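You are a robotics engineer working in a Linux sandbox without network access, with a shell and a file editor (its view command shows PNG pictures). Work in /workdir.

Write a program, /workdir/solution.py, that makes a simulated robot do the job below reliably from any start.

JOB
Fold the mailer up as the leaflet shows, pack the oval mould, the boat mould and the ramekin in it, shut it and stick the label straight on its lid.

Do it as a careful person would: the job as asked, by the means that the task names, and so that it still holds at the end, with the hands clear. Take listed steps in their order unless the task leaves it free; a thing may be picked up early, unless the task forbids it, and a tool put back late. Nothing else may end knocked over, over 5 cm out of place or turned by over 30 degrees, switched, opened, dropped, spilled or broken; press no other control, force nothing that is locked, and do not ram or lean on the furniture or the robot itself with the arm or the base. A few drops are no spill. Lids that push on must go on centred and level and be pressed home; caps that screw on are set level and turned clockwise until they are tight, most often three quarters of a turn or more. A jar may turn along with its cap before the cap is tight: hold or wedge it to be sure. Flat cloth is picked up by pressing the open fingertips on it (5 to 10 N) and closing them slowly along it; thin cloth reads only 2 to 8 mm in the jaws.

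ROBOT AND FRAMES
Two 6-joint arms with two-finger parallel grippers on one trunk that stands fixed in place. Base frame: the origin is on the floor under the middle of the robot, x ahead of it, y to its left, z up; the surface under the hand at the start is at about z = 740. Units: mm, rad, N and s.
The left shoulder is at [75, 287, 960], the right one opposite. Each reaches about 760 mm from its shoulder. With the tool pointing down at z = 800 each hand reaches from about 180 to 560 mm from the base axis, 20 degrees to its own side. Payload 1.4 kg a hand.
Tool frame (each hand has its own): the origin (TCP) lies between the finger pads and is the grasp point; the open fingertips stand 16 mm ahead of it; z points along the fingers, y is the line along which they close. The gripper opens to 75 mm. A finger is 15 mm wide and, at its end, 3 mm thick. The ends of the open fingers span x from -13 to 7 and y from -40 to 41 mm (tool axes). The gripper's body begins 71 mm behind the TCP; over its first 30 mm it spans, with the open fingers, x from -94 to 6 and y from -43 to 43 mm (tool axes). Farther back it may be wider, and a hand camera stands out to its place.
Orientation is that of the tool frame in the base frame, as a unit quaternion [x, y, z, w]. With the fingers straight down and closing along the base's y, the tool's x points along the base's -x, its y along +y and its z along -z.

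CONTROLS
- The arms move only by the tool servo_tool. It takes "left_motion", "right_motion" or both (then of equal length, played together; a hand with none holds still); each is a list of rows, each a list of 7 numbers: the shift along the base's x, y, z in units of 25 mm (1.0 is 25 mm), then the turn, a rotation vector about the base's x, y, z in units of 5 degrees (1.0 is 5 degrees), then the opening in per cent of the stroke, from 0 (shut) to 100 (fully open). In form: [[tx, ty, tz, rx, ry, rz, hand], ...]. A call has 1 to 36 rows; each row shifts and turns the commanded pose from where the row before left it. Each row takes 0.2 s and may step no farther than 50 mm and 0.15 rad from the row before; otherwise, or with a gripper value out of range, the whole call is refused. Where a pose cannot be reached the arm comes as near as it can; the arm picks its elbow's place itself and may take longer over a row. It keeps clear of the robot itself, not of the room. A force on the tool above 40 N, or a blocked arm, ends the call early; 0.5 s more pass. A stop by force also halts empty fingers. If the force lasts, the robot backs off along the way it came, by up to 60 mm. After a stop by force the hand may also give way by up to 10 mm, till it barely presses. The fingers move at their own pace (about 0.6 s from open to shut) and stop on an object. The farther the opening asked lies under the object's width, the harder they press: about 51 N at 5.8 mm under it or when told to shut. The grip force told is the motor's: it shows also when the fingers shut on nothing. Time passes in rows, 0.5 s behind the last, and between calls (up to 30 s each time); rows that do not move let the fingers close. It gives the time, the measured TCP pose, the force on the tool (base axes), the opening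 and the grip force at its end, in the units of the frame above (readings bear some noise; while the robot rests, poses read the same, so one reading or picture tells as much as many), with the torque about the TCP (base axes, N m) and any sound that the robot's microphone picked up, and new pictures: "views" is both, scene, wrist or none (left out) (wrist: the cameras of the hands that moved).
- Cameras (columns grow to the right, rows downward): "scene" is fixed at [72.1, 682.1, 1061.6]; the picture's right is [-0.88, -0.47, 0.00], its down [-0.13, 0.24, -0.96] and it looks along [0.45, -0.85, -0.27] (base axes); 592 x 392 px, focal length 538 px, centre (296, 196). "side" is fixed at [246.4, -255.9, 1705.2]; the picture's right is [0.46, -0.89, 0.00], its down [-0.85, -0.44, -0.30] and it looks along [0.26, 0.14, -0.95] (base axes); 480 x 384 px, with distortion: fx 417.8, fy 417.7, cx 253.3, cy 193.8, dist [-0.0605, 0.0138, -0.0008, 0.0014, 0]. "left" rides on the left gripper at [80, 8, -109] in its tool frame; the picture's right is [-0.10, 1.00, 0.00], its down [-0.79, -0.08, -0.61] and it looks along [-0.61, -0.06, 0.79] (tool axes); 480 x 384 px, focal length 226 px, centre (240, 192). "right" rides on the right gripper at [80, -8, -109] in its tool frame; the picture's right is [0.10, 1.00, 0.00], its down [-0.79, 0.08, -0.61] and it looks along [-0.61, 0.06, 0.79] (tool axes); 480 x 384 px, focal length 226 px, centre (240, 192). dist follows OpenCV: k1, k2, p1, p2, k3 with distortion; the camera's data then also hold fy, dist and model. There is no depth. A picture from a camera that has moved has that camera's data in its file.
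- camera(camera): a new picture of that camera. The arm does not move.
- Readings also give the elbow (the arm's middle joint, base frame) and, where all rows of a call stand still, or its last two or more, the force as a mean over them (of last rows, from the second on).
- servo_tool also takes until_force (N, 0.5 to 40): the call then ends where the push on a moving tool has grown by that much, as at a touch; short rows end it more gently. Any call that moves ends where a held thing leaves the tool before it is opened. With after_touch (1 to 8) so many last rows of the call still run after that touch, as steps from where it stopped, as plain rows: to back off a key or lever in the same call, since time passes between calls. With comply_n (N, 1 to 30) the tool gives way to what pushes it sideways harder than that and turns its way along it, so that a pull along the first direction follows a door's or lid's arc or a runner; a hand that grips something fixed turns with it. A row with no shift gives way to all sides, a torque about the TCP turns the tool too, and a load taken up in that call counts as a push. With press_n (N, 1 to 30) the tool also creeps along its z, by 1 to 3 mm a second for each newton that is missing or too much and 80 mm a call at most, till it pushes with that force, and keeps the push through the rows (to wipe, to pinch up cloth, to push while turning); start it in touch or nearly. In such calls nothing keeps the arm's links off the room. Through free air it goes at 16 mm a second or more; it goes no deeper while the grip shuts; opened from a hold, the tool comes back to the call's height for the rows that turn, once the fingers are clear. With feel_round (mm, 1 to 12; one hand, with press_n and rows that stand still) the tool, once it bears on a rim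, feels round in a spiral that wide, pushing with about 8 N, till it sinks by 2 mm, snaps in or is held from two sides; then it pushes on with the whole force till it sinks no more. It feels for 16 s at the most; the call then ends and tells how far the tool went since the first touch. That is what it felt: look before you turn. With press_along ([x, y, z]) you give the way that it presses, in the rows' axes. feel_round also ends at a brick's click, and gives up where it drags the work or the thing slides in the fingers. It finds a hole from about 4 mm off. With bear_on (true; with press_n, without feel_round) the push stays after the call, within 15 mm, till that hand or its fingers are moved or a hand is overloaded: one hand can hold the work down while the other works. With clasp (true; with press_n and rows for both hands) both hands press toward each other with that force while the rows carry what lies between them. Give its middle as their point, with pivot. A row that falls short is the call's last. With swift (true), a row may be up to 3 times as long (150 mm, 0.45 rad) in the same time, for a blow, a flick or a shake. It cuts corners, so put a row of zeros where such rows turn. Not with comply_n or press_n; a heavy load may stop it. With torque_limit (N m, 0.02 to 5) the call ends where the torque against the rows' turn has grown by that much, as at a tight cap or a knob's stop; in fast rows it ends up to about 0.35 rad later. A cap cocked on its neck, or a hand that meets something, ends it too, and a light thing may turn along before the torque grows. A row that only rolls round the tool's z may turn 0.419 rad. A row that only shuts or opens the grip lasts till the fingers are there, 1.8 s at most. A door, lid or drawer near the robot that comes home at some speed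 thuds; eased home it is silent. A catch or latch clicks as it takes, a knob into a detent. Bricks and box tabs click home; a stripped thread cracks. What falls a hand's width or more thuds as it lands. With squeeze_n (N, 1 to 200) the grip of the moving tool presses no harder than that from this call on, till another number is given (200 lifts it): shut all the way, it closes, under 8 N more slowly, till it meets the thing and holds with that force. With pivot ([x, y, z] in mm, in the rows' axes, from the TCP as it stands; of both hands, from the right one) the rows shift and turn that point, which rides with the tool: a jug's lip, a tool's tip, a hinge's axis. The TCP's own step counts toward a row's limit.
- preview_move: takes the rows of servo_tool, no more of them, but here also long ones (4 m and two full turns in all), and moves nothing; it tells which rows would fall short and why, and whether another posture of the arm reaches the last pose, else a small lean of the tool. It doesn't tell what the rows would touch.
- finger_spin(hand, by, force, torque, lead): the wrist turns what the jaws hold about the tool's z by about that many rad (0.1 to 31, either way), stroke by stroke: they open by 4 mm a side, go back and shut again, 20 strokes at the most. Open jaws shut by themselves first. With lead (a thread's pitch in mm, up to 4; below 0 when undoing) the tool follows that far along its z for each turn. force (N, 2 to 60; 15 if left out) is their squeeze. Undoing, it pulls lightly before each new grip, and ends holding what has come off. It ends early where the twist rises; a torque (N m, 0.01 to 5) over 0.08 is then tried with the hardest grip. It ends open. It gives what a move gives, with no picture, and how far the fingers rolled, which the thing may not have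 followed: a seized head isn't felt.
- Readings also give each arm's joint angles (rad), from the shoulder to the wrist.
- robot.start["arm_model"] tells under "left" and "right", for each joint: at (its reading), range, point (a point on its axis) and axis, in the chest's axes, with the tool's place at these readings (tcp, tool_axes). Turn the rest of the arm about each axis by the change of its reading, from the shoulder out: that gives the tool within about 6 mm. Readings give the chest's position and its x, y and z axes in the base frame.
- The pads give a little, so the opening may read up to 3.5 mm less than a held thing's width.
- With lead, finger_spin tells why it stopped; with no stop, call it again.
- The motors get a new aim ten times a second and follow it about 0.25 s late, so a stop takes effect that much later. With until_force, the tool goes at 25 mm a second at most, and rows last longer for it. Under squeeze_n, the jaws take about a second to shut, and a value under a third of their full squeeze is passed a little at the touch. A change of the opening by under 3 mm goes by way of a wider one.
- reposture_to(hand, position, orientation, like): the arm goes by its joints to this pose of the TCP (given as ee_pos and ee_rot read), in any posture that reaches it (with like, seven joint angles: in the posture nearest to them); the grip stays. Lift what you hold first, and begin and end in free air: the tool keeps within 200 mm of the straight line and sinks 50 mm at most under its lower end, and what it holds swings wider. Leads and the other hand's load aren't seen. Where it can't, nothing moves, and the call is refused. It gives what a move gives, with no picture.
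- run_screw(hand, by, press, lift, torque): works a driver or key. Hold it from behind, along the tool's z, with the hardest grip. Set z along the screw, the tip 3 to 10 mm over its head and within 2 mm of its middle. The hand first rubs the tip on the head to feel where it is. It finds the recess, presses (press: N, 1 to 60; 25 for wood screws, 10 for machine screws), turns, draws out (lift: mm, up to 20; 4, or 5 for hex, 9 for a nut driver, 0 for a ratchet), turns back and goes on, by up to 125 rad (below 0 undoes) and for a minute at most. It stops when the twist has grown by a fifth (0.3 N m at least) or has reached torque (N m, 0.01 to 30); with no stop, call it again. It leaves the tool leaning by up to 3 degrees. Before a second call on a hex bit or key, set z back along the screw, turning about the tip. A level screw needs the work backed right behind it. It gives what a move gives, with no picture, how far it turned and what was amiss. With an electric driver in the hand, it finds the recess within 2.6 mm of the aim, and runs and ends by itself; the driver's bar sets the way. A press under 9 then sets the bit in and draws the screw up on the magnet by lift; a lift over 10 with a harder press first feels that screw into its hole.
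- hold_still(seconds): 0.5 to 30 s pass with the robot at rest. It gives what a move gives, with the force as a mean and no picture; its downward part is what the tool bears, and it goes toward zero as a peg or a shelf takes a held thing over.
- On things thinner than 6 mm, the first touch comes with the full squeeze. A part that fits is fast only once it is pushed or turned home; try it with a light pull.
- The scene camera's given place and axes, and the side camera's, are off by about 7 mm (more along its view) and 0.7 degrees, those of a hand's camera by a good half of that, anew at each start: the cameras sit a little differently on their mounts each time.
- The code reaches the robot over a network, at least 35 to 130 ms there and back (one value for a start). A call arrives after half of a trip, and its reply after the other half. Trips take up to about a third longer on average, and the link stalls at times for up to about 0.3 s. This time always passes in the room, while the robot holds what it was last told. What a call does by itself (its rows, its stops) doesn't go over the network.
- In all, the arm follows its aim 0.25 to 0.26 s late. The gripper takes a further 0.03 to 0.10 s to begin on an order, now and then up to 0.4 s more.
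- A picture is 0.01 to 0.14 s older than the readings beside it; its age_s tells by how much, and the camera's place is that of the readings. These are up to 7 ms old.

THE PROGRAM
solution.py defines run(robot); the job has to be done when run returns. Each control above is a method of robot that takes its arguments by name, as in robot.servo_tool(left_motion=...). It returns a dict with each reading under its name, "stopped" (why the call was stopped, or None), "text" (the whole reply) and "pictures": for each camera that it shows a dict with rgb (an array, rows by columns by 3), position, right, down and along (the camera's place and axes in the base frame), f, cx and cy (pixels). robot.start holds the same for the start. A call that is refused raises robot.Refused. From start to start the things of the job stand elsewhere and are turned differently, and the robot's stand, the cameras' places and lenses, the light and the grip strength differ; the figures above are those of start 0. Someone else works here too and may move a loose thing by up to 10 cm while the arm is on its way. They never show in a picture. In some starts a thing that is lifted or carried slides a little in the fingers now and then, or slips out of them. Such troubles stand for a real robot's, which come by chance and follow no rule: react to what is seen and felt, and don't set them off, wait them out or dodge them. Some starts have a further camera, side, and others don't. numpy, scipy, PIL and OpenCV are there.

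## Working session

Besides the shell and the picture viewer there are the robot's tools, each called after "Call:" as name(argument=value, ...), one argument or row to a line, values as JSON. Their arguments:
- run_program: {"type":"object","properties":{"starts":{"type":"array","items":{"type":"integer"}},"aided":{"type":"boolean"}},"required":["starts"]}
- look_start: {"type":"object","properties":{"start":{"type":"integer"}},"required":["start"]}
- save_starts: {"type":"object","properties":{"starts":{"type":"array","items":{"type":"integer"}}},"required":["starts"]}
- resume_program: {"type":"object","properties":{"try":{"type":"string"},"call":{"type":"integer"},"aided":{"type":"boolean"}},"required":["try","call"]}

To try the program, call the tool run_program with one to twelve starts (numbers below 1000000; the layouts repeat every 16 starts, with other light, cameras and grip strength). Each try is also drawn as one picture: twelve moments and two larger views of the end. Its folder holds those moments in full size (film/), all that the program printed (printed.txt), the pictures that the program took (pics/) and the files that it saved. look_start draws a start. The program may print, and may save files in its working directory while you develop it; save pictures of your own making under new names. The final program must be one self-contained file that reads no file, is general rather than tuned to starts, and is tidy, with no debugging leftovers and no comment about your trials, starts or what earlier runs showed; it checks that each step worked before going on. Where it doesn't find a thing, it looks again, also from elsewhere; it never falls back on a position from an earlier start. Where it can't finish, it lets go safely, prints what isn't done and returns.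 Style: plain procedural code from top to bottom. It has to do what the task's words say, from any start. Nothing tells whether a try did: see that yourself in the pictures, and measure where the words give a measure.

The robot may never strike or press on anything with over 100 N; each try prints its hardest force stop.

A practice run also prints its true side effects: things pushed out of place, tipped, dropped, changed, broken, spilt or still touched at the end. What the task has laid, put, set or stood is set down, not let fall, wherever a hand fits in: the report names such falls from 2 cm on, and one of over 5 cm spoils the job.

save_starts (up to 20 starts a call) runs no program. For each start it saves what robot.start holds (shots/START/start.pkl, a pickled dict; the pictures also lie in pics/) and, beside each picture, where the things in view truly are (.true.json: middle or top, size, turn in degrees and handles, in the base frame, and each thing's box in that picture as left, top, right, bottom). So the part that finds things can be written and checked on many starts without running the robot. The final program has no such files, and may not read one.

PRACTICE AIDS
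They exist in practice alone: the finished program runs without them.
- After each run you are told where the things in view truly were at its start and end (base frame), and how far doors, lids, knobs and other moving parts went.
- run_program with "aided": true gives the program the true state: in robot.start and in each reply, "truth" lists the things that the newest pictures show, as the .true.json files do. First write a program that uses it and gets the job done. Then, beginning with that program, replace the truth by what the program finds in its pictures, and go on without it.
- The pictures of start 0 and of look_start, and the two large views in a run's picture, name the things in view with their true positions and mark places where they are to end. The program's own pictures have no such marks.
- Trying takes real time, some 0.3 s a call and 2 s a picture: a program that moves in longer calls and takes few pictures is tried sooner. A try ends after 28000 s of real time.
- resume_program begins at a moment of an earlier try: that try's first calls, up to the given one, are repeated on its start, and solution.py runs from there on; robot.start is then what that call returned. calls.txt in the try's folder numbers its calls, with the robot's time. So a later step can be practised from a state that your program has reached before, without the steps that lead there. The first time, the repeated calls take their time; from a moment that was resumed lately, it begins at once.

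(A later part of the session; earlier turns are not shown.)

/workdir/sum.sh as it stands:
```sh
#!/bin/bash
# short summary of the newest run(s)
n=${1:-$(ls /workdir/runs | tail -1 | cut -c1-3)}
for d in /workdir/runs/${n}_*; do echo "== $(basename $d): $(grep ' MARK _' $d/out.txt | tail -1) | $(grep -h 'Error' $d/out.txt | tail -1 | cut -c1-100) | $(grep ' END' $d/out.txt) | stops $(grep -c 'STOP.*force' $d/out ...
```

Call:
run_program(
  starts=[17,18,20,22,23,25,26,31],
  aided=true,
)

```text
start 17: the program ran to its end; ended at 46 s after 34 calls; force stops 0; side effects: none; picture: runs/098_start17/film.png
truly, at the start (base frame, mm): mailer middle [446.0, -3.0, 741.0], turned -92.0 degrees; oval mould middle [504.0, -376.0, 749.0], turned -16.0 degrees; mailer inside top [450.0, -3.0, 743.0], turned -92.0 degrees; boat mould middle [445.0, 265.0, 748.0], turned 95.0 degrees; ramekin middle [641.0, 185.0, 751.0], turned 122.0 degrees; label middle [591.0, -348.0, 815.0], turned -102.0 degrees; mailer left front ear middle [371.0, 107.0, 741.0], turned to -0.0 degrees (shut 90.0, open 0.0); mailer right front ear middle [364.0, -108.0, 741.0], turned to -0.0 degrees (shut 90.0, open 0.0); mailer right wall top middle [442.0, -153.0, 741.0], turned to -0.0 degrees (shut 90.0, open 0.0); mailer right inner wall middle [441.0, -184.0, 741.0], turned to -0.0 degrees (shut 90.0, open 0.0); mailer front wall middle [366.0, 0.0, 741.0], turned to 0.0 degrees (shut 90.0, open 0.0); mailer right outer wall middle [443.0, -120.0, 741.0], turned to -0.0 degrees (shut 90.0, open 0.0); mailer left outer wall middle [450.0, 115.0, 741.0], turned to -0.0 degrees (shut 90.0, open 0.0); mailer left wall top middle [451.0, 147.0, 741.0], turned to -0.0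 degrees (shut 90.0, open 0.0); mailer left inner wall middle [452.0, 178.0, 741.0], turned to -0.0 degrees (shut 90.0, open 0.0); mailer right back ear middle [522.0, -113.0, 741.0], turned to 0.0 degrees (shut 90.0, open 0.0)
truly, at the end (base frame, mm): mailer middle [446.0, -3.0, 741.0], turned -92.0 degrees; oval mould middle [504.0, -376.0, 749.0], turned -16.0 degrees; mailer inside top [450.0, -3.0, 743.0], turned -92.0 degrees; boat mould middle [445.0, 265.0, 748.0], turned 95.0 degrees; ramekin middle [641.0, 185.0, 751.0], turned 122.0 degrees; label middle [591.0, -348.0, 815.0], turned -102.0 degrees; mailer front wall middle [366.0, 0.0, 741.0], turned to 0.0 degrees (shut 90.0, open 0.0); mailer back wall middle [527.0, -6.0, 741.0], turned to -0.0 degrees (shut 90.0, open 0.0); mailer right outer wall middle [443.0, -120.0, 741.0], turned to -0.0 degrees (shut 90.0, open 0.0); mailer right front ear middle [364.0, -108.0, 741.0], turned to -0.0 degrees (shut 90.0, open 0.0); mailer left outer wall middle [450.0, 115.0, 741.0], turned to -0.0 degrees (shut 90.0, open 0.0); mailer left front ear middle [371.0, 107.0, 741.0], turned to -0.0 degrees (shut 90.0, open 0.0); mailer right back ear middle [522.0, -113.0, 741.0], turned to 0.0 degrees (shut 90.0, open 0.0); mailer right wall top middle [442.0, -153.0, 741.0], turned to -0.0 degrees (shut 90.0, open 0.0); mailer left back ear middle [529.0, 102.0, 741.0], turned to 0.0 degrees (shut 90.0, open 0.0); mailer left wall top middle [451.0, 147.0, 741.0], turned to -0.0 degrees (shut 90.0, open 0.0)
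truly, parts that move: mailer left front ear turns from 90 (shut) to 0 (open) degrees: -0 at the start, -0 to -0 on the way, -0 at the end; mailer right front ear turns from 90 (shut) to 0 (open) degrees: -0 at the start, -0 to -0 on the way, -0 at the end; mailer right wall top turns from 90 (shut) to 0 (open) degrees: -0 at the start, -0 to -0 on the way, -0 at the end; mailer right inner wall turns from 90 (shut) to 0 (open) degrees: -0 at the start, -0 to -0 on the way, -0 at the end; mailer front wall turns from 90 (shut) to 0 (open) degrees: 0 at the start, 0 to 0 on the way, 0 at the end; mailer right outer wall turns from 90 (shut) to 0 (open) degrees: -0 at the start, -0 to -0 on the way, -0 at the end; mailer left outer wall turns from 90 (shut) to 0 (open) degrees: -0 at the start, -0 to -0 on the way, -0 at the end; mailer left wall top turns from 90 (shut) to 0 (open) degrees: -0 at the start, -0 to -0 on the way, -0 at the end

start 18: the program ran to its end; ended at 1086 s after 602 calls; force stops 0; side effects: none; picture: runs/098_start18/film.png
truly, at the start (base frame, mm): mailer middle [351.0, 76.0, 741.0], turned -111.0 degrees; oval mould middle [383.0, -329.0, 749.0], turned -145.0 degrees; mailer inside top [355.0, 75.0, 743.0], turned -111.0 degrees; boat mould middle [555.0, 209.0, 748.0], turned -34.0 degrees; ramekin middle [365.0, 321.0, 751.0], turned 77.0 degrees; label middle [483.0, -357.0, 815.0], turned -72.0 degrees; mailer left outer wall middle [393.0, 186.0, 741.0], turned to -0.0 degrees (shut 90.0, open 0.0); mailer right inner wall middle [287.0, -93.0, 741.0], turned to -0.0 degrees (shut 90.0, open 0.0); mailer left front ear middle [315.0, 205.0, 741.0], turned to -0.0 degrees (shut 90.0, open 0.0);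 mailer right wall top middle [298.0, -64.0, 741.0], turned to -0.0 degrees (shut 90.0, open 0.0); mailer left wall top middle [404.0, 216.0, 741.0], turned to -0.0 degrees (shut 90.0, open 0.0); mailer right outer wall middle [309.0, -34.0, 741.0], turned to -0.0 degrees (shut 90.0, open 0.0); mailer left inner wall middle [415.0, 246.0, 741.0], turned to -0.0 degrees (shut 90.0, open 0.0); mailer right back ear middle [387.0, -52.0, 741.0], turned to 0.0 degrees (shut 90.0, open 0.0); mailer left back ear middle [463.0, 149.0, 741.0], turned to 0.0 degrees (shut 90.0, open 0.0); mailer front wall middle [276.0, 105.0, 741.0], turned to 0.0 degrees (shut 90.0, open 0.0)
truly, at the end (base frame, mm): mailer middle [441.0, -12.0, 741.0], turned -90.0 degrees; oval mould middle [432.0, 33.0, 752.0], turned -78.0 degrees; mailer inside top [445.0, -12.0, 743.0], turned -90.0 degrees; boat mould middle [439.0, -62.0, 751.0], turned -95.0 degrees; ramekin middle [456.0, -17.0, 754.0], turned 2.0 degrees; label middle [483.0, -357.0, 815.0], turned -72.0 degrees; mailer right wall top middle [442.0, -98.0, 800.0], turned to 84.9 degrees (shut 90.0, open 0.0); mailer left wall top middle [441.0, 73.0, 800.0], turned to 85.1 degrees (shut 90.0, open 0.0); mailer right lid wing middle [439.0, -88.0, 812.0], turned to 92.8 degrees (shut 90.0, open 0.0); mailer left lid wing middle [438.0, 63.0, 812.0], turned to 93.3 degrees (shut 90.0, open 0.0); mailer right outer wall middle [442.0, -101.0, 771.0], turned to 89.5 degrees (shut 90.0, open 0.0); mailer left outer wall middle [441.0, 76.0, 771.0], turned to 89.6 degrees (shut 90.0, open 0.0); mailer left front ear middle [412.0, 73.0, 769.0], turned to 89.5 degrees (shut 90.0, open 0.0); mailer right front ear middle [413.0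, -98.0, 769.0], turned to 89.5 degrees (shut 90.0, open 0.0); mailer right inner wall middle [442.0, -94.0, 772.0], turned to 94.4 degrees (shut 90.0, open 0.0); mailer left inner wall middle [441.0, 69.0, 772.0], turned to 94.2 degrees (shut 90.0, open 0.0)
truly, parts that move: mailer left outer wall turns from 90 (shut) to 0 (open) degrees: -0 at the start, -0.2 to 90.5 on the way, 89.6 at the end; mailer right inner wall turns from 90 (shut) to 0 (open) degrees: -0 at the start, -0.1 to 110.9 on the way, 94.4 at the end; mailer left front ear turns from 90 (shut) to 0 (open) degrees: -0 at the start, -77.2 to 163.1 on the way, 89.5 at the end; mailer right wall top turns from 90 (shut) to 0 (open) degrees: -0 at the start, -0 to 98.9 on the way, 84.9 at the end; mailer left wall top turns from 90 (shut) to 0 (open) degrees: -0 at the start, -0 to 99 on the way, 85.1 at the end; mailer right outer wall turns from 90 (shut) to 0 (open) degrees: -0 at the start, -0 to 90 on the way, 89.5 at the end; mailer left inner wall turns from 90 (shut) to 0 (open) degrees: -0 at the start, -0.1 to 110.7 on the way, 94.2 at the end; mailer right back ear turns from 90 (shut) to 0 (open) degrees: 0 at the start, -75.8 to 172 on the way, 89.5 at the end

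start 20: the program ran to its end; ended at 814 s after 481 calls; force stops 0; side effects: sb box front is still touched; picture: runs/098_start20/film.png
truly, at the start (base frame, mm): mailer middle [435.0, 0.0, 741.0], turned -70.0 degrees; oval mould middle [453.0, -289.0, 749.0], turned 83.0 degrees; mailer inside top [439.0, 2.0, 743.0], turned -70.0 degrees; boat mould middle [370.0, 246.0, 748.0], turned 138.0 degrees; ramekin middle [561.0, 153.0, 754.0], turned -17.0 degrees; label middle [568.0, -385.0, 815.0], turned -93.0 degrees; mailer left front ear middle [324.0, 74.0, 741.0], turned to -0.0 degrees (shut 90.0, open 0.0); mailer left wall top middle [383.0, 141.0, 741.0], turned to 0.0 degrees (shut 90.0, open 0.0); mailer left inner wall middle [372.0, 170.0, 741.0], turned to 0.0 degrees (shut 90.0, open 0.0); mailer left outer wall middle [394.0, 111.0, 741.0], turned to 0.0 degrees (shut 90.0, open 0.0); mailer right front ear middle [398.0, -128.0, 741.0], turned to -0.0 degrees (shut 90.0, open 0.0); mailer right wall top middle [487.0, -140.0, 741.0], turned to -0.0 degrees (shut 90.0, open 0.0); mailer front wall middle [360.0, -27.0, 741.0], turned to -0.0 degrees (shut 90.0, open 0.0); mailer right inner wall middle [498.0, -170.0, 741.0], turned to -0.0 degrees (shut 90.0, open 0.0); mailer right outer wall middle [476.0, -110.0, 741.0], turned to -0.0 degrees (shut 90.0, open 0.0); mailer left back ear middle [472.0, 128.0, 741.0], turned to 0.0 degrees (shut 90.0, open 0.0)
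truly, at the end (base frame, mm): mailer middle [384.0, 16.0, 741.0], turned -88.0 degrees; oval mould middle [453.0, -289.0, 749.0], turned 83.0 degrees; mailer inside top [388.0, 16.0, 743.0], turned -88.0 degrees; boat mould middle [458.0, 267.0, 748.0], turned 126.0 degrees; ramekin middle [494.0, 209.0, 751.0], turned -104.0 degrees; label middle [568.0, -385.0, 815.0], turned -93.0 degrees; mailer right front ear middle [359.0, -71.0, 768.0], turned to 87.2 degrees (shut 90.0, open 0.0); mailer left inner wall middle [380.0, 118.0, 801.0], turned to 70.8 degrees (shut 90.0, open 0.0); mailer front wall middle [333.0, 14.0, 770.0], turned to 91.5 degrees (shut 90.0, open 0.0); mailer left lid wing middle [446.0, 117.0, 849.0], turned to -0.6 degrees (shut 90.0, open 0.0); mailer left wall top middle [379.0, 144.0, 787.0], turned to 39.9 degrees (shut 90.0, open 0.0); mailer left back ear middle [412.0, 102.0, 771.0], turned to 90.2 degrees (shut 90.0, open 0.0); mailer left front ear middle [352.0, 101.0, 768.0], turned to 87.2 degrees (shut 90.0, open 0.0); mailer right outer wall middle [389.0, -101.0, 744.0], turned to 4.8 degrees (shut 90.0, open 0.0); mailer right back ear middle [419.0, -67.0, 771.0], turned to 89.8 degrees (shut 90.0, open 0.0); mailer left outer wall middle [380.0, 124.0, 763.0], turned to 46.9 degrees (shut 90.0, open 0.0)
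truly, parts that move: mailer left front ear turns from 90 (shut) to 0 (open) degrees: -0 at the start, -78.9 to 163.5 on the way, 87.2 at the end; mailer left wall top turns from 90 (shut) to 0 (open) degrees: 0 at the start, 0 to 72.7 on the way, 39.9 at the end; mailer left inner wall turns from 90 (shut) to 0 (open) degrees: 0 at the start, -0.1 to 118.7 on the way, 70.8 at the end; mailer left outer wall turns from 90 (shut) to 0 (open) degrees: 0 at the start, -0.2 to 90.4 on the way, 46.9 at the end; mailer right front ear turns from 90 (shut) to 0 (open) degrees: -0 at the start, -78.9 to 164.4 on the way, 87.2 at the end; mailer right wall top turns from 90 (shut) to 0 (open) degrees: -0 at the start, -0 to 1.4 on the way, 1.3 at the end; mailer front wall turns from 90 (shut) to 0 (open) degrees: -0 at the start, -0 to 161.4 on the way, 91.5 at the end; mailer right inner wall turns from 90 (shut) to 0 (open) degrees: -0 at the start, -0.1 to 0.5 on the way, 0.5 at the end

start 22: the program ran to its end; ended at 1109 s after 651 calls; force stops 0; side effects: none; picture: runs/098_start22/film.png
truly, at the start (base frame, mm): mailer middle [393.0, -22.0, 741.0], turned -92.0 degrees; oval mould middle [298.0, -469.0, 749.0], turned -139.0 degrees; mailer inside top [397.0, -22.0, 743.0], turned -92.0 degrees; boat mould middle [447.0, 225.0, 748.0], turned 81.0 degrees; ramekin middle [594.0, 95.0, 753.0], turned -46.0 degrees; label middle [503.0, -381.0, 815.0], turned -74.0 degrees; mailer left front ear middle [319.0, 89.0, 741.0], turned to -0.0 degrees (shut 90.0, open 0.0); mailer left outer wall middle [398.0, 96.0, 741.0], turned to -0.0 degrees (shut 90.0, open 0.0); mailer left wall top middle [399.0, 128.0, 741.0], turned to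 -0.0 degrees (shut 90.0, open 0.0); mailer left inner wall middle [401.0, 159.0, 741.0], turned to -0.0 degrees (shut 90.0, open 0.0); mailer front wall middle [313.0, -18.0, 741.0], turned to 0.0 degrees (shut 90.0, open 0.0); mailer right inner wall middle [386.0, -203.0, 741.0], turned to 0.0 degrees (shut 90.0, open 0.0); mailer right wall top middle [387.0, -171.0, 741.0], turned to 0.0 degrees (shut 90.0, open 0.0); mailer right outer wall middle [388.0, -139.0, 741.0], turned to -0.0 degrees (shut 90.0, open 0.0); mailer right front ear middle [310.0, -126.0, 741.0], turned to -0.0 degrees (shut 90.0, open 0.0); mailer left back ear middle [477.0, 82.0, 741.0], turned to 0.0 degrees (shut 90.0, open 0.0)
truly, at the end (base frame, mm): mailer middle [355.0, -29.0, 741.0], turned -95.0 degrees; oval mould middle [369.0, 22.0, 752.0], turned -105.0 degrees; mailer inside top [359.0, -29.0, 743.0], turned -95.0 degrees; boat mould middle [355.0, -84.0, 751.0], turned 75.0 degrees; ramekin middle [376.0, -42.0, 754.0], turned 123.0 degrees; label middle [503.0, -381.0, 815.0], turned -74.0 degrees; mailer left lid wing middle [383.0, 45.0, 846.0], turned to 91.8 degrees (shut 90.0, open 0.0); mailer right lid wing middle [369.0, -113.0, 846.0], turned to 73.5 degrees (shut 90.0, open 0.0); mailer left wall top middle [363.0, 56.0, 800.0], turned to 87.6 degrees (shut 90.0, open 0.0); mailer right wall top middle [347.0, -114.0, 799.0], turned to 94.9 degrees (shut 90.0, open 0.0); mailer left outer wall middle [363.0, 59.0, 771.0], turned to 89.5 degrees (shut 90.0, open 0.0); mailer left inner wall middle [363.0, 52.0, 772.0], turned to 91.7 degrees (shut 90.0, open 0.0); mailer left back ear middle [391.0, 53.0, 769.0], turned to 89.5 degrees (shut 90.0, open 0.0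); mailer right outer wall middle [347.0, -117.0, 771.0], turned to 89.5 degrees (shut 90.0, open 0.0); mailer left front ear middle [334.0, 59.0, 769.0], turned to 89.4 degrees (shut 90.0, open 0.0); mailer right front ear middle [318.0, -111.0, 769.0], turned to 89.4 degrees (shut 90.0, open 0.0)
truly, parts that move: mailer left front ear turns from 90 (shut) to 0 (open) degrees: -0 at the start, -74.2 to 163 on the way, 89.4 at the end; mailer left outer wall turns from 90 (shut) to 0 (open) degrees: -0 at the start, -0.2 to 90.4 on the way, 89.5 at the end; mailer left wall top turns from 90 (shut) to 0 (open) degrees: -0 at the start, -0 to 99.3 on the way, 87.6 at the end; mailer left inner wall turns from 90 (shut) to 0 (open) degrees: -0 at the start, -0.1 to 108.4 on the way, 91.7 at the end; mailer front wall turns from 90 (shut) to 0 (open) degrees: 0 at the start, 0 to 160.1 on the way, 89.6 at the end; mailer right inner wall turns from 90 (shut) to 0 (open) degrees: 0 at the start, 0 to 102.9 on the way, 84.4 at the end; mailer right wall top turns from 90 (shut) to 0 (open) degrees: 0 at the start, 0 to 99.3 on the way, 94.9 at the end; mailer right outer wall turns from 90 (shut) to 0 (open) degrees: -0 at the start, -0 to 90.4 on the way, 89.5 at the end

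start 23: the program ran to its end; ended at 752 s after 463 calls; force stops 1, the hardest at 40 N; side effects: sb box front is still touched; picture: runs/098_start23/film.png
truly, at the start (base frame, mm): mailer middle [430.0, -10.0, 741.0], turned -94.0 degrees; oval mould middle [424.0, -350.0, 749.0], turned 65.0 degrees; mailer inside top [434.0, -10.0, 743.0], turned -94.0 degrees; boat mould middle [415.0, 253.0, 748.0], turned -109.0 degrees; ramekin middle [595.0, 158.0, 751.0], turned -118.0 degrees; label middle [545.0, -293.0, 815.0], turned -79.0 degrees; mailer right inner wall middle [416.0, -191.0, 741.0], turned to -0.0 degrees (shut 90.0, open 0.0); mailer right front ear middle [342.0, -111.0, 741.0], turned to -0.0 degrees (shut 90.0, open 0.0); mailer right wall top middle [418.0, -159.0, 741.0], turned to -0.0 degrees (shut 90.0, open 0.0); mailer right outer wall middle [421.0, -127.0, 741.0], turned to -0.0 degrees (shut 90.0, open 0.0); mailer left front ear middle [359.0, 103.0, 741.0], turned to -0.0 degrees (shut 90.0, open 0.0); mailer front wall middle [350.0, -4.0, 741.0], turned to 0.0 degrees (shut 90.0, open 0.0); mailer right back ear middle [500.0, -123.0, 741.0], turned to 0.0 degrees (shut 90.0, open 0.0); mailer left outer wall middle [438.0, 107.0, 741.0], turned to -0.0 degrees (shut 90.0, open 0.0); mailer left wall top middle [441.0, 140.0, 741.0], turned to -0.0 degrees (shut 90.0, open 0.0); mailer left inner wall middle [443.0, 171.0, 741.0], turned to -0.0 degrees (shut 90.0, open 0.0)
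truly, at the end (base frame, mm): mailer middle [385.0, 28.0, 742.0], turned -92.0 degrees; oval mould middle [424.0, -350.0, 749.0], turned 65.0 degrees; mailer inside top [389.0, 28.0, 744.0], turned -92.0 degrees; boat mould middle [469.0, 267.0, 748.0], turned -153.0 degrees; ramekin middle [540.0, 207.0, 751.0], turned 152.0 degrees; label middle [545.0, -293.0, 815.0], turned -79.0 degrees; mailer left front ear middle [359.0, 114.0, 770.0], turned to 89.4 degrees (shut 90.0, open 0.0); mailer left inner wall middle [387.0, 109.0, 774.0], turned to 94.4 degrees (shut 90.0, open 0.0); mailer left wall top middle [387.0, 113.0, 802.0], turned to 84.9 degrees (shut 90.0, open 0.0); mailer front wall middle [334.0, 30.0, 771.0], turned to 90.8 degrees (shut 90.0, open 0.0); mailer left outer wall middle [388.0, 116.0, 772.0], turned to 89.5 degrees (shut 90.0, open 0.0); mailer right lid wing middle [443.0, -73.0, 849.0], turned to -1.0 degrees (shut 90.0, open 0.0); mailer right back ear middle [413.0, -58.0, 771.0], turned to 89.8 degrees (shut 90.0, open 0.0); mailer left back ear middle [419.0, 112.0, 773.0], turned to 89.4 degrees (shut 90.0, open 0.0); mailer right front ear middle [341.0, -76.0, 769.0], turned to 27.2 degrees (shut 90.0, open 0.0); mailer lid middle [446.0, 25.0, 850.0], turned to -0.7 degrees (shut 90.0, open 0.0)
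truly, parts that move: mailer right inner wall turns from 90 (shut) to 0 (open) degrees: -0 at the start, -0.1 to 0.9 on the way, 0.8 at the end; mailer right front ear turns from 90 (shut) to 0 (open) degrees: -0 at the start, -78.9 to 163.4 on the way, 27.2 at the end; mailer right wall top turns from 90 (shut) to 0 (open) degrees: -0 at the start, -0 to 2.5 on the way, 0.8 at the end; mailer right outer wall turns from 90 (shut) to 0 (open) degrees: -0 at the start, -0 to 14.9 on the way, 1.3 at the end; mailer left front ear turns from 90 (shut) to 0 (open) degrees: -0 at the start, -78.9 to 164.2 on the way, 89.4 at the end; mailer front wall turns from 90 (shut) to 0 (open) degrees: 0 at the start, 0 to 161.7 on the way, 90.8 at the end; mailer right back ear turns from 90 (shut) to 0 (open) degrees: 0 at the start, -52.5 to 172 on the way, 89.8 at the end; mailer left outer wall turns from 90 (shut) to 0 (open) degrees: -0 at the start, -0.2 to 90.4 on the way, 89.5 at the end

start 25: the program ran to its end; ended at 1102 s after 648 calls; force stops 3, the hardest at 41 N; side effects: none; picture: runs/098_start25/film.png
truly, at the start (base frame, mm): mailer middle [419.0, -167.0, 741.0], turned -55.0 degrees; oval mould middle [400.0, -396.0, 749.0], turned -60.0 degrees; mailer inside top [422.0, -165.0, 743.0], turned -55.0 degrees; boat mould middle [394.0, 113.0, 748.0], turned -74.0 degrees; ramekin middle [522.0, 109.0, 751.0], turned -141.0 degrees; label middle [581.0, -469.0, 815.0], turned -108.0 degrees; mailer left inner wall middle [315.0, -18.0, 741.0], turned to -0.0 degrees (shut 90.0, open 0.0); mailer left wall top middle [333.0, -44.0, 741.0], turned to -0.0 degrees (shut 90.0, open 0.0); mailer right front ear middle [415.0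, -300.0, 741.0], turned to -0.0 degrees (shut 90.0, open 0.0); mailer left outer wall middle [352.0, -70.0, 741.0], turned to -0.0 degrees (shut 90.0, open 0.0); mailer front wall middle [353.0, -213.0, 741.0], turned to 0.0 degrees (shut 90.0, open 0.0); mailer left front ear middle [292.0, -124.0, 741.0], turned to -0.0 degrees (shut 90.0, open 0.0); mailer left back ear middle [423.0, -34.0, 741.0], turned to 0.0 degrees (shut 90.0, open 0.0); mailer right outer wall middle [486.0, -264.0, 741.0], turned to -0.0 degrees (shut 90.0, open 0.0); mailer right wall top middle [504.0, -290.0, 741.0], turned to -0.0 degrees (shut 90.0, open 0.0); mailer right inner wall middle [522.0, -316.0, 741.0], turned to -0.0 degrees (shut 90.0, open 0.0)
truly, at the end (base frame, mm): mailer middle [364.0, -29.0, 741.0], turned -175.0 degrees; oval mould middle [414.0, -17.0, 752.0], turned -168.0 degrees; mailer inside top [365.0, -33.0, 743.0], turned -175.0 degrees; boat mould middle [302.0, -42.0, 751.0], turned -169.0 degrees; ramekin middle [344.0, -42.0, 754.0], turned 80.0 degrees; label middle [581.0, -469.0, 815.0], turned -108.0 degrees; fluted gold cup middle [444.0, 250.0, 753.0], turned -128.0 degrees; mailer tuck flap middle [363.0, -17.0, 903.0], turned to 38.7 degrees (shut 90.0, open 0.0); mailer left front ear middle [446.0, 7.0, 769.0], turned to 89.5 degrees (shut 90.0, open 0.0); mailer left lid wing middle [440.0, -33.0, 837.0], turned to 94.5 degrees (shut 90.0, open 0.0); mailer left wall top middle [449.0, -21.0, 800.0], turned to 82.9 degrees (shut 90.0, open 0.0); plain silver cup middle [368.0, 250.0, 753.0], turned -128.0 degrees; mailer front wall middle [360.0, 22.0, 770.0], turned to 91.2 degrees (shut 90.0, open 0.0); mailer left inner wall middle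 [445.0, -21.0, 772.0], turned to 96.4 degrees (shut 90.0, open 0.0); mailer left outer wall middle [452.0, -21.0, 771.0], turned to 89.6 degrees (shut 90.0, open 0.0); fluted gold cup middle [444.0, 325.0, 753.0], turned -141.0 degrees
truly, parts that move: mailer left inner wall turns from 90 (shut) to 0 (open) degrees: -0 at the start, -0.1 to 107.2 on the way, 96.4 at the end; mailer left wall top turns from 90 (shut) to 0 (open) degrees: -0 at the start, -0 to 99.4 on the way, 82.9 at the end; mailer right front ear turns from 90 (shut) to 0 (open) degrees: -0 at the start, -78 to 164.7 on the way, 89.5 at the end; mailer left outer wall turns from 90 (shut) to 0 (open) degrees: -0 at the start, -0.2 to 90.4 on the way, 89.6 at the end; mailer front wall turns from 90 (shut) to 0 (open) degrees: 0 at the start, 0 to 161.2 on the way, 91.2 at the end; mailer left front ear turns from 90 (shut) to 0 (open) degrees: -0 at the start, -78 to 163 on the way, 89.5 at the end; mailer left back ear turns from 90 (shut) to 0 (open) degrees: 0 at the start, -49.7 to 172 on the way, 89.5 at the end; mailer right outer wall turns from 90 (shut) to 0 (open) degrees: -0 at the start, -0 to 90.4 on the way, 89.6 at the end

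start 26: the program ran to its end; ended at 45 s after 34 calls; force stops 0; side effects: none; picture: runs/098_start26/film.png
truly, at the start (base frame, mm): mailer middle [479.0, 9.0, 741.0], turned -100.0 degrees; oval mould middle [430.0, -268.0, 749.0], turned 3.0 degrees; mailer inside top [483.0, 8.0, 743.0], turned -100.0 degrees; boat mould middle [490.0, 304.0, 748.0], turned -69.0 degrees; ramekin middle [614.0, 239.0, 751.0], turned 30.0 degrees; label middle [553.0, -331.0, 815.0], turned -79.0 degrees; mailer right front ear middle [383.0, -83.0, 741.0], turned to -0.0 degrees (shut 90.0, open 0.0); mailer left front ear middle [420.0, 128.0, 741.0], turned to -0.0 degrees (shut 90.0, open 0.0); mailer front wall middle [400.0, 23.0, 741.0], turned to 0.0 degrees (shut 90.0, open 0.0); mailer right inner wall middle [448.0, -170.0, 741.0], turned to -0.0 degrees (shut 90.0, open 0.0); mailer right wall top middle [453.0, -139.0, 741.0], turned to -0.0 degrees (shut 90.0, open 0.0); mailer right outer wall middle [459.0, -107.0, 741.0], turned to -0.0 degrees (shut 90.0, open 0.0); mailer left outer wall middle [499.0, 124.0, 741.0], turned to -0.0 degrees (shut 90.0, open 0.0); mailer left wall top middle [505.0, 156.0, 741.0], turned to -0.0 degrees (shut 90.0, open 0.0); mailer left inner wall middle [510.0, 187.0, 741.0], turned to -0.0 degrees (shut 90.0, open 0.0); mailer right back ear middle [538.0, -111.0, 741.0], turned to 0.0 degrees (shut 90.0, open 0.0)
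truly, at the end (base frame, mm): mailer middle [479.0, 9.0, 741.0], turned -100.0 degrees; oval mould middle [430.0, -268.0, 749.0], turned 3.0 degrees; mailer inside top [483.0, 8.0, 743.0], turned -100.0 degrees; boat mould middle [490.0, 304.0, 748.0], turned -69.0 degrees; ramekin middle [614.0, 239.0, 751.0], turned 30.0 degrees; label middle [553.0, -331.0, 815.0], turned -79.0 degrees; mailer front wall middle [400.0, 23.0, 741.0], turned to 0.0 degrees (shut 90.0, open 0.0); mailer back wall middle [558.0, -5.0, 741.0], turned to -0.0 degrees (shut 90.0, open 0.0); mailer right outer wall middle [459.0, -107.0, 741.0], turned to -0.0 degrees (shut 90.0, open 0.0); mailer right front ear middle [383.0, -83.0, 741.0], turned to -0.0 degrees (shut 90.0, open 0.0); mailer left front ear middle [420.0, 128.0, 741.0], turned to -0.0 degrees (shut 90.0, open 0.0); mailer left outer wall middle [499.0, 124.0, 741.0], turned to -0.0 degrees (shut 90.0, open 0.0); mailer right wall top middle [453.0, -139.0, 741.0], turned to -0.0 degrees (shut 90.0, open 0.0); mailer right back ear middle [538.0, -111.0, 741.0], turned to 0.0 degrees (shut 90.0, open 0.0); mailer left back ear middle [576.0, 101.0, 741.0], turned to 0.0 degrees (shut 90.0, open 0.0); mailer left wall top middle [505.0, 156.0, 741.0], turned to -0.0 degrees (shut 90.0, open 0.0)
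truly, parts that move: mailer right front ear turns from 90 (shut) to 0 (open) degrees: -0 at the start, -0 to -0 on the way, -0 at the end; mailer left front ear turns from 90 (shut) to 0 (open) degrees: -0 at the start, -0 to -0 on the way, -0 at the end; mailer front wall turns from 90 (shut) to 0 (open) degrees: 0 at the start, 0 to 0 on the way, 0 at the end; mailer right inner wall turns from 90 (shut) to 0 (open) degrees: -0 at the start, -0 to -0 on the way, -0 at the end; mailer right wall top turns from 90 (shut) to 0 (open) degrees: -0 at the start, -0 to -0 on the way, -0 at the end; mailer right outer wall turns from 90 (shut) to 0 (open) degrees: -0 at the start, -0 to -0 on the way, -0 at the end; mailer left outer wall turns from 90 (shut) to 0 (open) degrees: -0 at the start, -0 to -0 on the way, -0 at the end; mailer left wall top turns from 90 (shut) to 0 (open) degrees: -0 at the start, -0 to -0 on the way, -0 at the end

start 31: the program ran to its end; ended at 521 s after 311 calls; force stops 1, the hardest at 40 N; side effects: sb box lid is still touched; sb box flap is still touched; picture: runs/098_start31/film.png
truly, at the start (base frame, mm): mailer middle [325.0, -41.0, 741.0], turned -57.0 degrees; oval mould middle [366.0, -331.0, 749.0], turned 49.0 degrees; mailer inside top [329.0, -39.0, 743.0], turned -57.0 degrees; boat mould middle [436.0, 140.0, 751.0], turned -15.0 degrees; ramekin middle [321.0, 251.0, 751.0], turned 89.0 degrees; label middle [450.0, -294.0, 815.0], turned -83.0 degrees; mailer left outer wall middle [261.0, 57.0, 741.0], turned to 0.0 degrees (shut 90.0, open 0.0); mailer left wall top middle [243.0, 84.0, 741.0], turned to 0.0 degrees (shut 90.0, open 0.0); mailer left inner wall middle [226.0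, 111.0, 741.0], turned to 0.0 degrees (shut 90.0, open 0.0); mailer left back ear middle [333.0, 92.0, 741.0], turned to 0.0 degrees (shut 90.0, open 0.0); mailer left front ear middle [200.0, 6.0, 741.0], turned to -0.0 degrees (shut 90.0, open 0.0); mailer back wall middle [393.0, 4.0, 741.0], turned to -0.0 degrees (shut 90.0, open 0.0); mailer front wall middle [258.0, -85.0, 741.0], turned to -0.0 degrees (shut 90.0, open 0.0); mailer left lid wing middle [405.0, 129.0, 741.0], turned to -0.0 degrees (shut 90.0, open 0.0); mailer right front ear middle [318.0, -174.0, 742.0], turned to -0.0 degrees (shut 90.0, open 0.0); mailer right outer wall middle [390.0, -139.0, 741.0], turned to -0.0 degrees (shut 90.0, open 0.0)
truly, at the end (base frame, mm): mailer middle [440.0, 29.0, 742.0], turned -95.0 degrees; oval mould middle [366.0, -331.0, 749.0], turned 49.0 degrees; mailer inside top [444.0, 29.0, 743.0], turned -95.0 degrees; boat mould middle [521.0, 211.0, 748.0], turned 6.0 degrees; ramekin middle [264.0, 278.0, 751.0], turned 144.0 degrees; label middle [450.0, -294.0, 815.0], turned -83.0 degrees; mailer right lid wing middle [475.0, -72.0, 850.0], turned to -0.0 degrees (shut 90.0, open 0.0); mailer lid middle [484.0, 26.0, 849.0], turned to 3.4 degrees (shut 90.0, open 0.0); mailer tuck flap middle [476.0, 27.0, 924.0], turned to 0.9 degrees (shut 90.0, open 0.0); mailer right back ear middle [461.0, -58.0, 769.0], turned to 89.8 degrees (shut 90.0, open 0.0); mailer left lid wing middle [493.0, 123.0, 849.0], turned to -0.0 degrees (shut 90.0, open 0.0); mailer back wall middle [490.0, 25.0, 771.0], turned to 92.7 degrees (shut 90.0, open 0.0); mailer left inner wall middle [457.0, 210.0, 742.0], turned to -0.1 degrees (shut 90.0, open 0.0); mailer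 left wall top middle [454.0, 178.0, 742.0], turned to 1.0 degrees (shut 90.0, open 0.0); mailer right outer wall middle [430.0, -88.0, 742.0], turned to 0.2 degrees (shut 90.0, open 0.0); mailer left front ear middle [380.0, 138.0, 766.0], turned to -37.9 degrees (shut 90.0, open 0.0)
truly, parts that move: mailer left outer wall turns from 90 (shut) to 0 (open) degrees: 0 at the start, -0.2 to 1.4 on the way, 0.3 at the end; mailer left wall top turns from 90 (shut) to 0 (open) degrees: 0 at the start, 0 to 1.4 on the way, 1 at the end; mailer left inner wall turns from 90 (shut) to 0 (open) degrees: 0 at the start, -0.1 to 0 on the way, -0.1 at the end; mailer left back ear turns from 90 (shut) to 0 (open) degrees: 0 at the start, -77.6 to 147.1 on the way, 92.7 at the end; mailer left front ear turns from 90 (shut) to 0 (open) degrees: -0 at the start, -76.7 to -0 on the way, -37.9 at the end; mailer back wall turns from 90 (shut) to 0 (open) degrees: -0 at the start, -0 to 162.6 on the way, 92.7 at the end; mailer front wall turns from 90 (shut) to 0 (open) degrees: -0 at the start, -0.3 to 160.8 on the way, 80.9 at the end; mailer left lid wing turns from 90 (shut) to 0 (open) degrees: -0 at the start, -0.3 to 1.3 on the way, -0 at the end
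```

```bash
cd /workdir; ./sum.sh 098; for s in 17 26; do tail -12 runs/098_start$s/out.txt | grep -v '\^\^' | cut -c1-150 | tail -7; done; F='swing\|creep\|File\|\^\^\|^    '; echo ==31; awk '/MARK back/{f=1} f' runs/098_start31/out.txt | grep -v "$F" | cut -c1-140 | head -50
```

```text
== 098_start17:  |  | 34 END real 61 cpu 11 sim None | stops 0 notes 0
== 098_start18: 546 MARK _fold_wings | RuntimeError: the lid is not shut | 602 END real 1523 cpu 68 sim 1086.1 | stops 0 notes 0
== 098_start20: 366 MARK _fold_ears | RuntimeError: the left side wall does not latch | 481 END real 1093 cpu 52 sim 814.3 | stops 0 notes 15
== 098_start22: 594 MARK _fold_wings | RuntimeError: the lid is not shut | 651 END real 1597 cpu 88 sim 1109.2 | stops 0 notes 0
== 098_start23: 311 MARK _fold_ears | RuntimeError: the right side wall does not latch | 463 END real 1139 cpu 52 sim 752.4 | stops 1 notes 0
== 098_start25: 579 MARK _fold_wings | RuntimeError: the mailer is not to be seen | 648 END real 1560 cpu 81 sim None | stops 2 notes 6
== 098_start26:  |  | 34 END real 68 cpu 12 sim None | stops 0 notes 0
== 098_start31: 226 MARK _fold_walls | RuntimeError: out of reach | 311 END real 725 cpu 42 sim 521.0 | stops 1 notes 50
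    calibrate(robot); survey(robot); gauge(); mark('cal')
  File "/workdir/begin.py", line 6, in survey
    S['label']=next(l for l in map(find_label,V[::-1]) if l is not None)
StopIteration

34 MARK end
34 END real 61 cpu 11 sim None
    calibrate(robot); survey(robot); gauge(); mark('cal')
  File "/workdir/begin.py", line 6, in survey
    S['label']=next(l for l in map(find_label,V[::-1]) if l is not None)
StopIteration

34 MARK end
34 END real 68 cpu 12 sim None
==31
226 MARK back
226 MARK _fold_walls
232 grip [-47.6  41.5  35.1] 2.6 back=95 front=89 @[371.0, 27.0, 742.0] -5 t0
238 obs left 0.79 moved [9.3 2.8] -1.4 err [-2.9  3.1] -0.4  front=91 back=92
245 lid [ 59.   41.5 133.1] 2.1 front=85.8 back=87.4 lid=7.8 back=87 front=86 lid=8 @[419.0, 31.0, 743.0] -2 t1
250 obs right 0.86 moved [ 4.2 -6. ] -0.6 err [-2.6 -4.1] -0.0 
256 at [81.  92.8 14.3] Rbear=-25 lid=6 @[418.0, 32.0, 741.0] -3 t0
257 ear 90 [18.3 90.8 24.7] [13.9 88.  26.5] Rbear=87 @[418.0, 32.0, 741.0] -3 t0
258 ear 165 [39.3 53.5 24.9] [45.  44.5 27.1] Rbear=172 back=89 front=81 @[420.0, 32.0, 742.0] -3 t0
259 off front~80.9 back~89.0 lid=4.9 Rbear=90 @[420.0, 32.0, 741.0] -3 t0
263 obs right 0.82 moved [1.9 0.6] -0.1 err [-2.7 -3.6] -0.1  bearR=87
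264 MARK bearR
269 obs right 0.84 moved [3.1 0.3] 1.3 err [-2.6 -3.4] 0.2 
274 lid [ 49.7  47.2 127.9] 1.9 front=80.9 back=92.0 lid=1.9 back=92 lid=2 @[427.0, 33.0, 741.0] -3 t0
278 obs left 0.71 moved [3.8 7.2] -1.7 err [-2.8  2.7] -0.5 
281 at [88.3 87.  22.9] Lbear=-30 @[427.0, 34.0, 741.0] -3 t0
282 ear 90 [18.3 90.8 24.7] [30.1 93.7 18.7] Lbear=73 @[427.0, 33.0, 741.0] -3 t0
283 ear 165 [39.3 53.5 24.9] [42.1 69.6  9. ] Lbear=145 @[428.0, 33.0, 742.0] -3 t0
284 off front~80.9 back=92.3 lid=2.1 Lbear=86 @[429.0, 33.0, 742.0] -4 t0
288 obs left 0.8 moved [2.1 1. ] -0.7 err [-2.7  3.5] -0.2  bearL=88 front~77
290 at [90.8 88.8 24.1] Lbear=76 @[429.0, 33.0, 741.0] -4 t0
291 ear 90 [18.3 90.8 24.7] [24.  85.1 21.9] Lbear=87 @[429.0, 33.0, 741.0] -4 t0
292 ear 165 [39.3 53.5 24.9] [44.  67.6  8.9] Lbear=144 @[432.0, 32.0, 742.0] -4 t0
293 off front~80.9 back=92.7 lid=2.3 Lbear=88 @[433.0, 32.0, 742.0] -4 t0
297 obs left 0.71 moved [ 4.7 -1.1] -0.3 err [-2.1  3.1] -0.5  bearL=88 front~76
298 NEAR left {'leaflet': 5}
303 at [89.  87.7 25.3]  @[432.0, 32.0, 741.0] -4 t0
304 ear 90 [18.3 90.8 24.7] [16.1 76.5 19.4] Lbear=99 @[432.0, 32.0, 741.0] -4 t0
305 ear 165 [39.3 53.5 24.9] [46.4 63.6  6.8] Lbear=147 @[440.0, 29.0, 742.0] -5 t0
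306 off front~80.9 back=92.7 lid=3.4 Lbear=93 @[442.0, 29.0, 742.0] -5 t0
310 obs left 0.73 moved [ 6.3 -3. ] -1.2 err [-4.   2.4] -0.8  bearL=87
311 NEAR left {'leaflet': -3}
311 UNREACH left 216 [523. 129. 774.]
311 Traceback (most recent call last):
RuntimeError: out of reach

311 MARK end
311 END real 725 cpu 42 sim 521.0
```

```bash
cd /workdir; F='swing\|creep\|File\|\^\^\|^    '; echo ==20; awk '/MARK _fold_ears/{f=1} f' runs/098_start20/out.txt | grep -v "$F" | sed 's/ @\[.*//' | cut -c1-140 | head -24;  echo ==23; awk '/MARK _fold_ears/{f=1} f' runs/098_start23/out.txt | grep -v "$F" | sed 's/ @\[.*//'| cut -c1-140 | head -38; for s in 18 22 25; do echo == $s; awk '/MARK _fold_ears/{f=1} /MARK _fold_sides/{exit} f' runs/098_start$s/out.txt | grep "down\|tuck\| (\|seat" | sed 's/ @\[.*//'| cut -c1-100; done
```

```text
==20
366 MARK _fold_ears
367 rolled front=91.5 back=90.5 lid~-3.6 Router=17
368 under [  0.4 171.6  69.7] Linner=3 Louter=6 Ltop=4
369 60 [ -2.1 146.5  92.3] front=92.4 back~90.5 lid~-3.6 Linner=7 Louter=52 Ltop=8 Router=5
370 side [ -5.3  95.9 105.7] front=92.2 back~90.5 lid~-3.6 Lfear=89 Louter=82
371 over [-8.  39.  61.1] [-7.5 36.3 62.3] Linner=29 Louter=90 Ltop=68
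372 down [ 3.3 54.9 27.6] 33.0 0.8 [] Ltop=72.7 Linner=77.1 Linner=77 Ltop=73
373 tuck [ 1.8 78.9 23.6] 8.8 19.6 [] Ltop=69.5 Linner=110.5 Linner=110 Ltop=70
374 (9.7, 8.8) [-4.6 78.7 13.7] 10.4 1.4 [] Ltop=68.0 Linner=111.3 
378 (10.0, 9.5) [-4.1 80.1 17.8] 9.6 3.4 [] Ltop=66.4 Linner=113.5 Linner=114 Ltop=66
382 (10.0, 9.7) [-4.8 81.5 13.9] 9.7 0.6 [] Ltop=67.2 Linner=112.7 
386 (10.0, 9.1) [-1.4 81.1 18.3] 9.0 5.4 [] Ltop=64.2 Linner=115.5 Linner=116 Ltop=64
390 (10.3, 9.1) [-3.4 81.6 16.9] 9.1 3.2 [] Ltop=63.2 Linner=116.6 
394 (10.6, 10.6) [-5.6 81.  13.7] 10.4 0.1 [] Ltop=64.2 Linner=115.2 back=89
398 (10.3, 10.7) [-6.1 81.9 13.6] 10.2 0.8 [] Ltop=64.3 Linner=115.4 
402 (10.0, 9.9) [-6.4 80.7 15.1] 9.8 0.5 [] Ltop=63.8 Linner=115.4 
405 off [-2.8 66.4 86.8] 24.7 0.0 [] Ltop=39.8 Linner=69.8 Lfear=88 Linner=70 Louter=52 Ltop=40
406 seat [ 4.2 59.4 56.7] [] Lbear=93 Linner=82 Louter=49
407 off [] Lbear=90 Linner=70 Louter=46
408 again [-5.1 46.8 36.2] Lfear=89 Linner=91 Louter=84 Ltop=43 back=86
409 down [-1.4 60.2 21.9] 32.2 0.3 [] Ltop=55.0 Linner=99.3 Linner=99 Louter=89 Ltop=55
410 tuck [-1.5 81.7 21.2] 9.2 1.6 [] Ltop=61.7 Linner=118.0 Linner=118 Louter=90 Ltop=62
411 (9.7, 9.2) [-3.2 81.6 17.3] 9.4 3.9 [] Ltop=63.2 Linner=116.6 
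415 (10.0, 10.1) [-6.  80.7 15.6] 10.0 0.5 [] Ltop=63.0 Linner=116.2 Linner=116
==23
311 MARK _fold_ears
312 rolled front=88.7 back=88.5 lid~1.1 Router=15 Rtop=2
313 under [ -2.5 174.9  68.5] Linner=3 Louter=6 Ltop=3
314 60 [ -4.3 147.6  90.8] front=90.3 back~88.5 lid~1.1 Linner=7 Louter=52 Ltop=8 Router=1 front=90
315 side [ -6.5  94.9 104.6] front=89.8 back~88.5 lid~1.1 Lfear=89 Louter=83
316 over [-8.  39.  61.1] [-7.1 39.3 57. ] Linner=11 Louter=88 Ltop=92
317 down [ 1.7 55.9 23.5] 32.9 0.9 [] Ltop=99.4 Linner=50.3 Linner=50 Louter=90 Ltop=99
318 STOP stopped in row 8 (left hand): the held thing left the tool; the commanded pose is now the 
319 tuck [ 3.2 75.9 23.9] 10.5 2.2 [] Ltop=70.2 Linner=108.5 Linner=108 Ltop=70
321 (9.7, 10.5) [-5.6 78.8 14.3] 9.6 0.9 ['click'] Ltop=80.6 Linner=99.7 Linner=100 Ltop=81
324 off [-1.1 66.9 87.8] 24.9 0.1 ['click'] Ltop=80.4 Linner=98.8 
325 seat [ 0.6 62.4 50. ] ['click'] Linner=94 Ltop=85
326 off ['click'] 
331 obs left 0.6 moved [-3.9  1.5] -0.3 err [-2.   2.2] 0.7  outerL=92 topL=90 innerL=90 fearL=88 bearL=82
332 MARK sideL
338 obs left 0.65 moved [-2.4  4. ] -0.3 err [-2.5  2.2] 0.4 
343 grip [-53.2  46.6  31.6] 2.4 back=86 lid=-1
347 obs right 0.71 moved [-4.  -5.2] -0.7 err [-1.4 -2. ] 0.7  outerL~80
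349 rolled front=90.2 back=86.3 lid~-1.1 
350 under [ -1.8 168.8  73.8] 
351 60 [ -3.2 141.1  96.4] front=90.6 back~86.3 lid~-1.1 
352 side [ -6.6  88.4 111.4] front=90.6 back~86.3 lid=-0.8 
353 over [-8.  39.  61.1] [-11.7  43.   56.9] Router=3
354 down [-3.1 59.8 23.3] 33.2 0.3 [] Rtop=1.0 Rinner~0.8 Rfear=100
355 tuck [-1.8 83.  21. ] 9.1 0.7 [] Rtop=1.0 Rinner~0.8 
356 (9.7, 9.1) [-2.7 81.7 18.3] 9.1 0.1 [] Rtop=1.0 Rinner~0.8 Rfear=96
360 (10.0, 10.1) [-3.6 84.9 17.6] 10.0 0.1 [] Rtop=1.0 Rinner~0.8 Rfear=90
364 (10.0, 9.7) [-2.5 85.4 17.4] 9.6 0.0 [] Rtop=0.9 Rinner~0.8 Rtop=1
368 (10.0, 9.9) [-2.8 86.7 16.5] 9.8 0.1 [] Rtop=0.9 Rinner~0.8 
372 (10.0, 9.7) [-2.1 85.1 16.8] 9.6 0.0 [] Rtop=0.9 Rinner~0.8 
376 (10.0, 9.5) [-2.5 85.6 15.9] 9.4 0.1 [] Rtop=0.9 Rinner~0.8 
380 (10.0, 9.0) [-2.3 85.1 15.6] 8.9 0.1 [] Rtop=0.9 Rinner~0.8 Rfear=92
384 (10.3, 9.9) [-2.7 86.3 16.8] 9.8 0.0 [] Rtop=0.9 Rinner~0.8 Rfear=89
387 off [ 2.7 73.8 86.3] 25.0 0.0 [] Rtop~0.9 Rinner~0.8 Rfear=86
388 seat [-9.6 68.1 41.1] [] 
389 off [] 
390 again [-2.  47.4 39.5] Rfear=69 Router=2
391 down [ 0.4 56.2 27.2] 33.0 0.0 [] Rtop~0.9 Rinner~0.8 Rfear=60
== 18
253 down [ 2.7 52.6 29.1] 33.0 0.3 [] Ltop=99.0 Linner=47.6 Linner=48 Ltop=99
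254 tuck [ 3.5 75.6 28.5] 10.0 3.9 [] Ltop=69.9 Linner=108.6 Linner=109 Ltop=70
255 STOP stopped in row 1 (left hand): the held thing left the tool; the commanded pose is now the 
256 (9.7, 10.0) [ 0.7 74.5 23.8] 10.0 4.2 [] Ltop=70.2 Linner=108.5 
260 (9.7, 8.8) [-9.7 79.6 11.5] 10.0 2.7 [] Ltop=77.4 Linner=102.9 Linner=103 Ltop=77
264 (10.0, 9.7) [-3.9 79.2 17.2] 9.8 1.8 ['click'] Ltop=82.2 Linner=98.2 Linner=98 Ltop=82
268 seat [-0.2 63.1 50.2] ['click'] Linner=94 Ltop=85 Lwing=-3
296 down [ 3.2 53.1 29.6] 32.9 0.5 [] Rtop=98.9 Rinner=45.3 Rinner=45 Rtop=99
297 STOP stopped in row 8 (right hand): the held thing left the tool; the commanded pose is now the
298 STOP stopped in row 1 (right hand): the held thing left the tool; the commanded pose is now the
299 tuck [ 3.7 77.2 28.9] 8.8 19.1 [] Rtop=69.7 Rinner=110.4 Rinner=110 Rtop=70
300 (9.7, 8.8) [-0.  79.1 20.3] 8.8 16.3 [] Rtop=69.1 Rinner=110.9 
304 (10.0, 10.2) [-1.7 78.  19.8] 10.6 3.6 [] Rtop=70.3 Rinner=108.2 Rinner=108
308 (10.0, 10.1) [-0.3 78.7 20.7] 10.5 3.4 [] Rtop=70.3 Rinner=108.2 
312 (10.0, 8.9) [-0.4 79.6 20.4] 10.1 4.5 [] Rtop=70.3 Rinner=108.1 
316 (10.3, 10.8) [-2.5 79.1 18.3] 12.7 2.1 [] Rtop=70.1 Rinner=108.2 
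320 (10.0, 9.7) [-2.5 81.3 15.9] 10.0 2.2 ['click'] Rtop=81.3 Rinner=99.1 Rinner=99 Rtop=81
324 seat [-1.7 63.6 48.8] ['click'] Rinner=94 Rtop=85
== 22
303 down [ 0.1 53.5 26.9] 32.7 0.6 [] Ltop=99.3 Linner=46.1 Linner=46 Louter=90 Ltop=99
304 tuck [ 2.4 74.1 26.2] 10.9 8.8 [] Ltop=69.0 Linner=107.4 Linner=107 Ltop=69
306 (9.7, 9.8) [-2.5 77.4  8.9] 9.7 2.0 ['click'] Ltop=85.0 Linner=95.5 Linner=96 Ltop=85
310 seat [ 7.8 62.1 48.1] ['click'] Linner=92 Ltop=88 Lwing=-3
339 down [ 1.7 54.8 26.2] 33.4 0.5 [] Rtop=99.3 Rinner=48.9 Rinner=49 Rtop=99
340 STOP stopped in row 8 (right hand): the held thing left the tool; the commanded pose is now the
341 tuck [ 0.9 77.6 23.2] 9.5 3.3 ['click'] Rtop=82.3 Rinner=98.1 Rinner=98 Rtop=82
344 seat [ 0.4 61.3 49. ] ['click'] Rinner=91 Rtop=88
== 25
322 down [ 3.  54.3 28.7] 30.9 1.4 [] Ltop=99.4 Linner=48.1 Linner=48 Ltop=99
323 STOP stopped in row 8 (left hand): the held thing left the tool; the commanded pose is now the 
324 STOP stopped in row 2 (left hand): the held thing left the tool; the commanded pose is now the 
325 tuck [ 6.  77.1 26.2] 9.7 2.0 [] Ltop=72.4 Linner=107.1 Linner=107 Ltop=72
326 (9.7, 9.7) [ 3.5 76.2 23.5] 9.9 3.2 [] Ltop=80.0 Linner=100.4 Linner=100 Ltop=80
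330 seat [ 1.1 64.5 52.3] ['click'] Lwing=-2
361 down [ 3.9 56.8 28.7] 31.3 0.9 [] Rtop=98.8 Rinner=49.0 Rinner=49 Router=90 Rtop=99
362 STOP stopped in row 8 (right hand): the held thing left the tool; the commanded pose is now the
363 tuck [ 4.5 77.8 27.7] 10.0 0.3 [] Rtop=70.2 Rinner=108.6 Rinner=109 Rtop=70
364 (9.7, 10.0) [-4.6 77.7 14. ] 9.9 0.3 [] Rtop=80.1 Rinner=100.1 Rinner=100 Rtop=80
368 seat [ 4.1 63.5 53. ] ['click'] Rinner=97 Rtop=82
```

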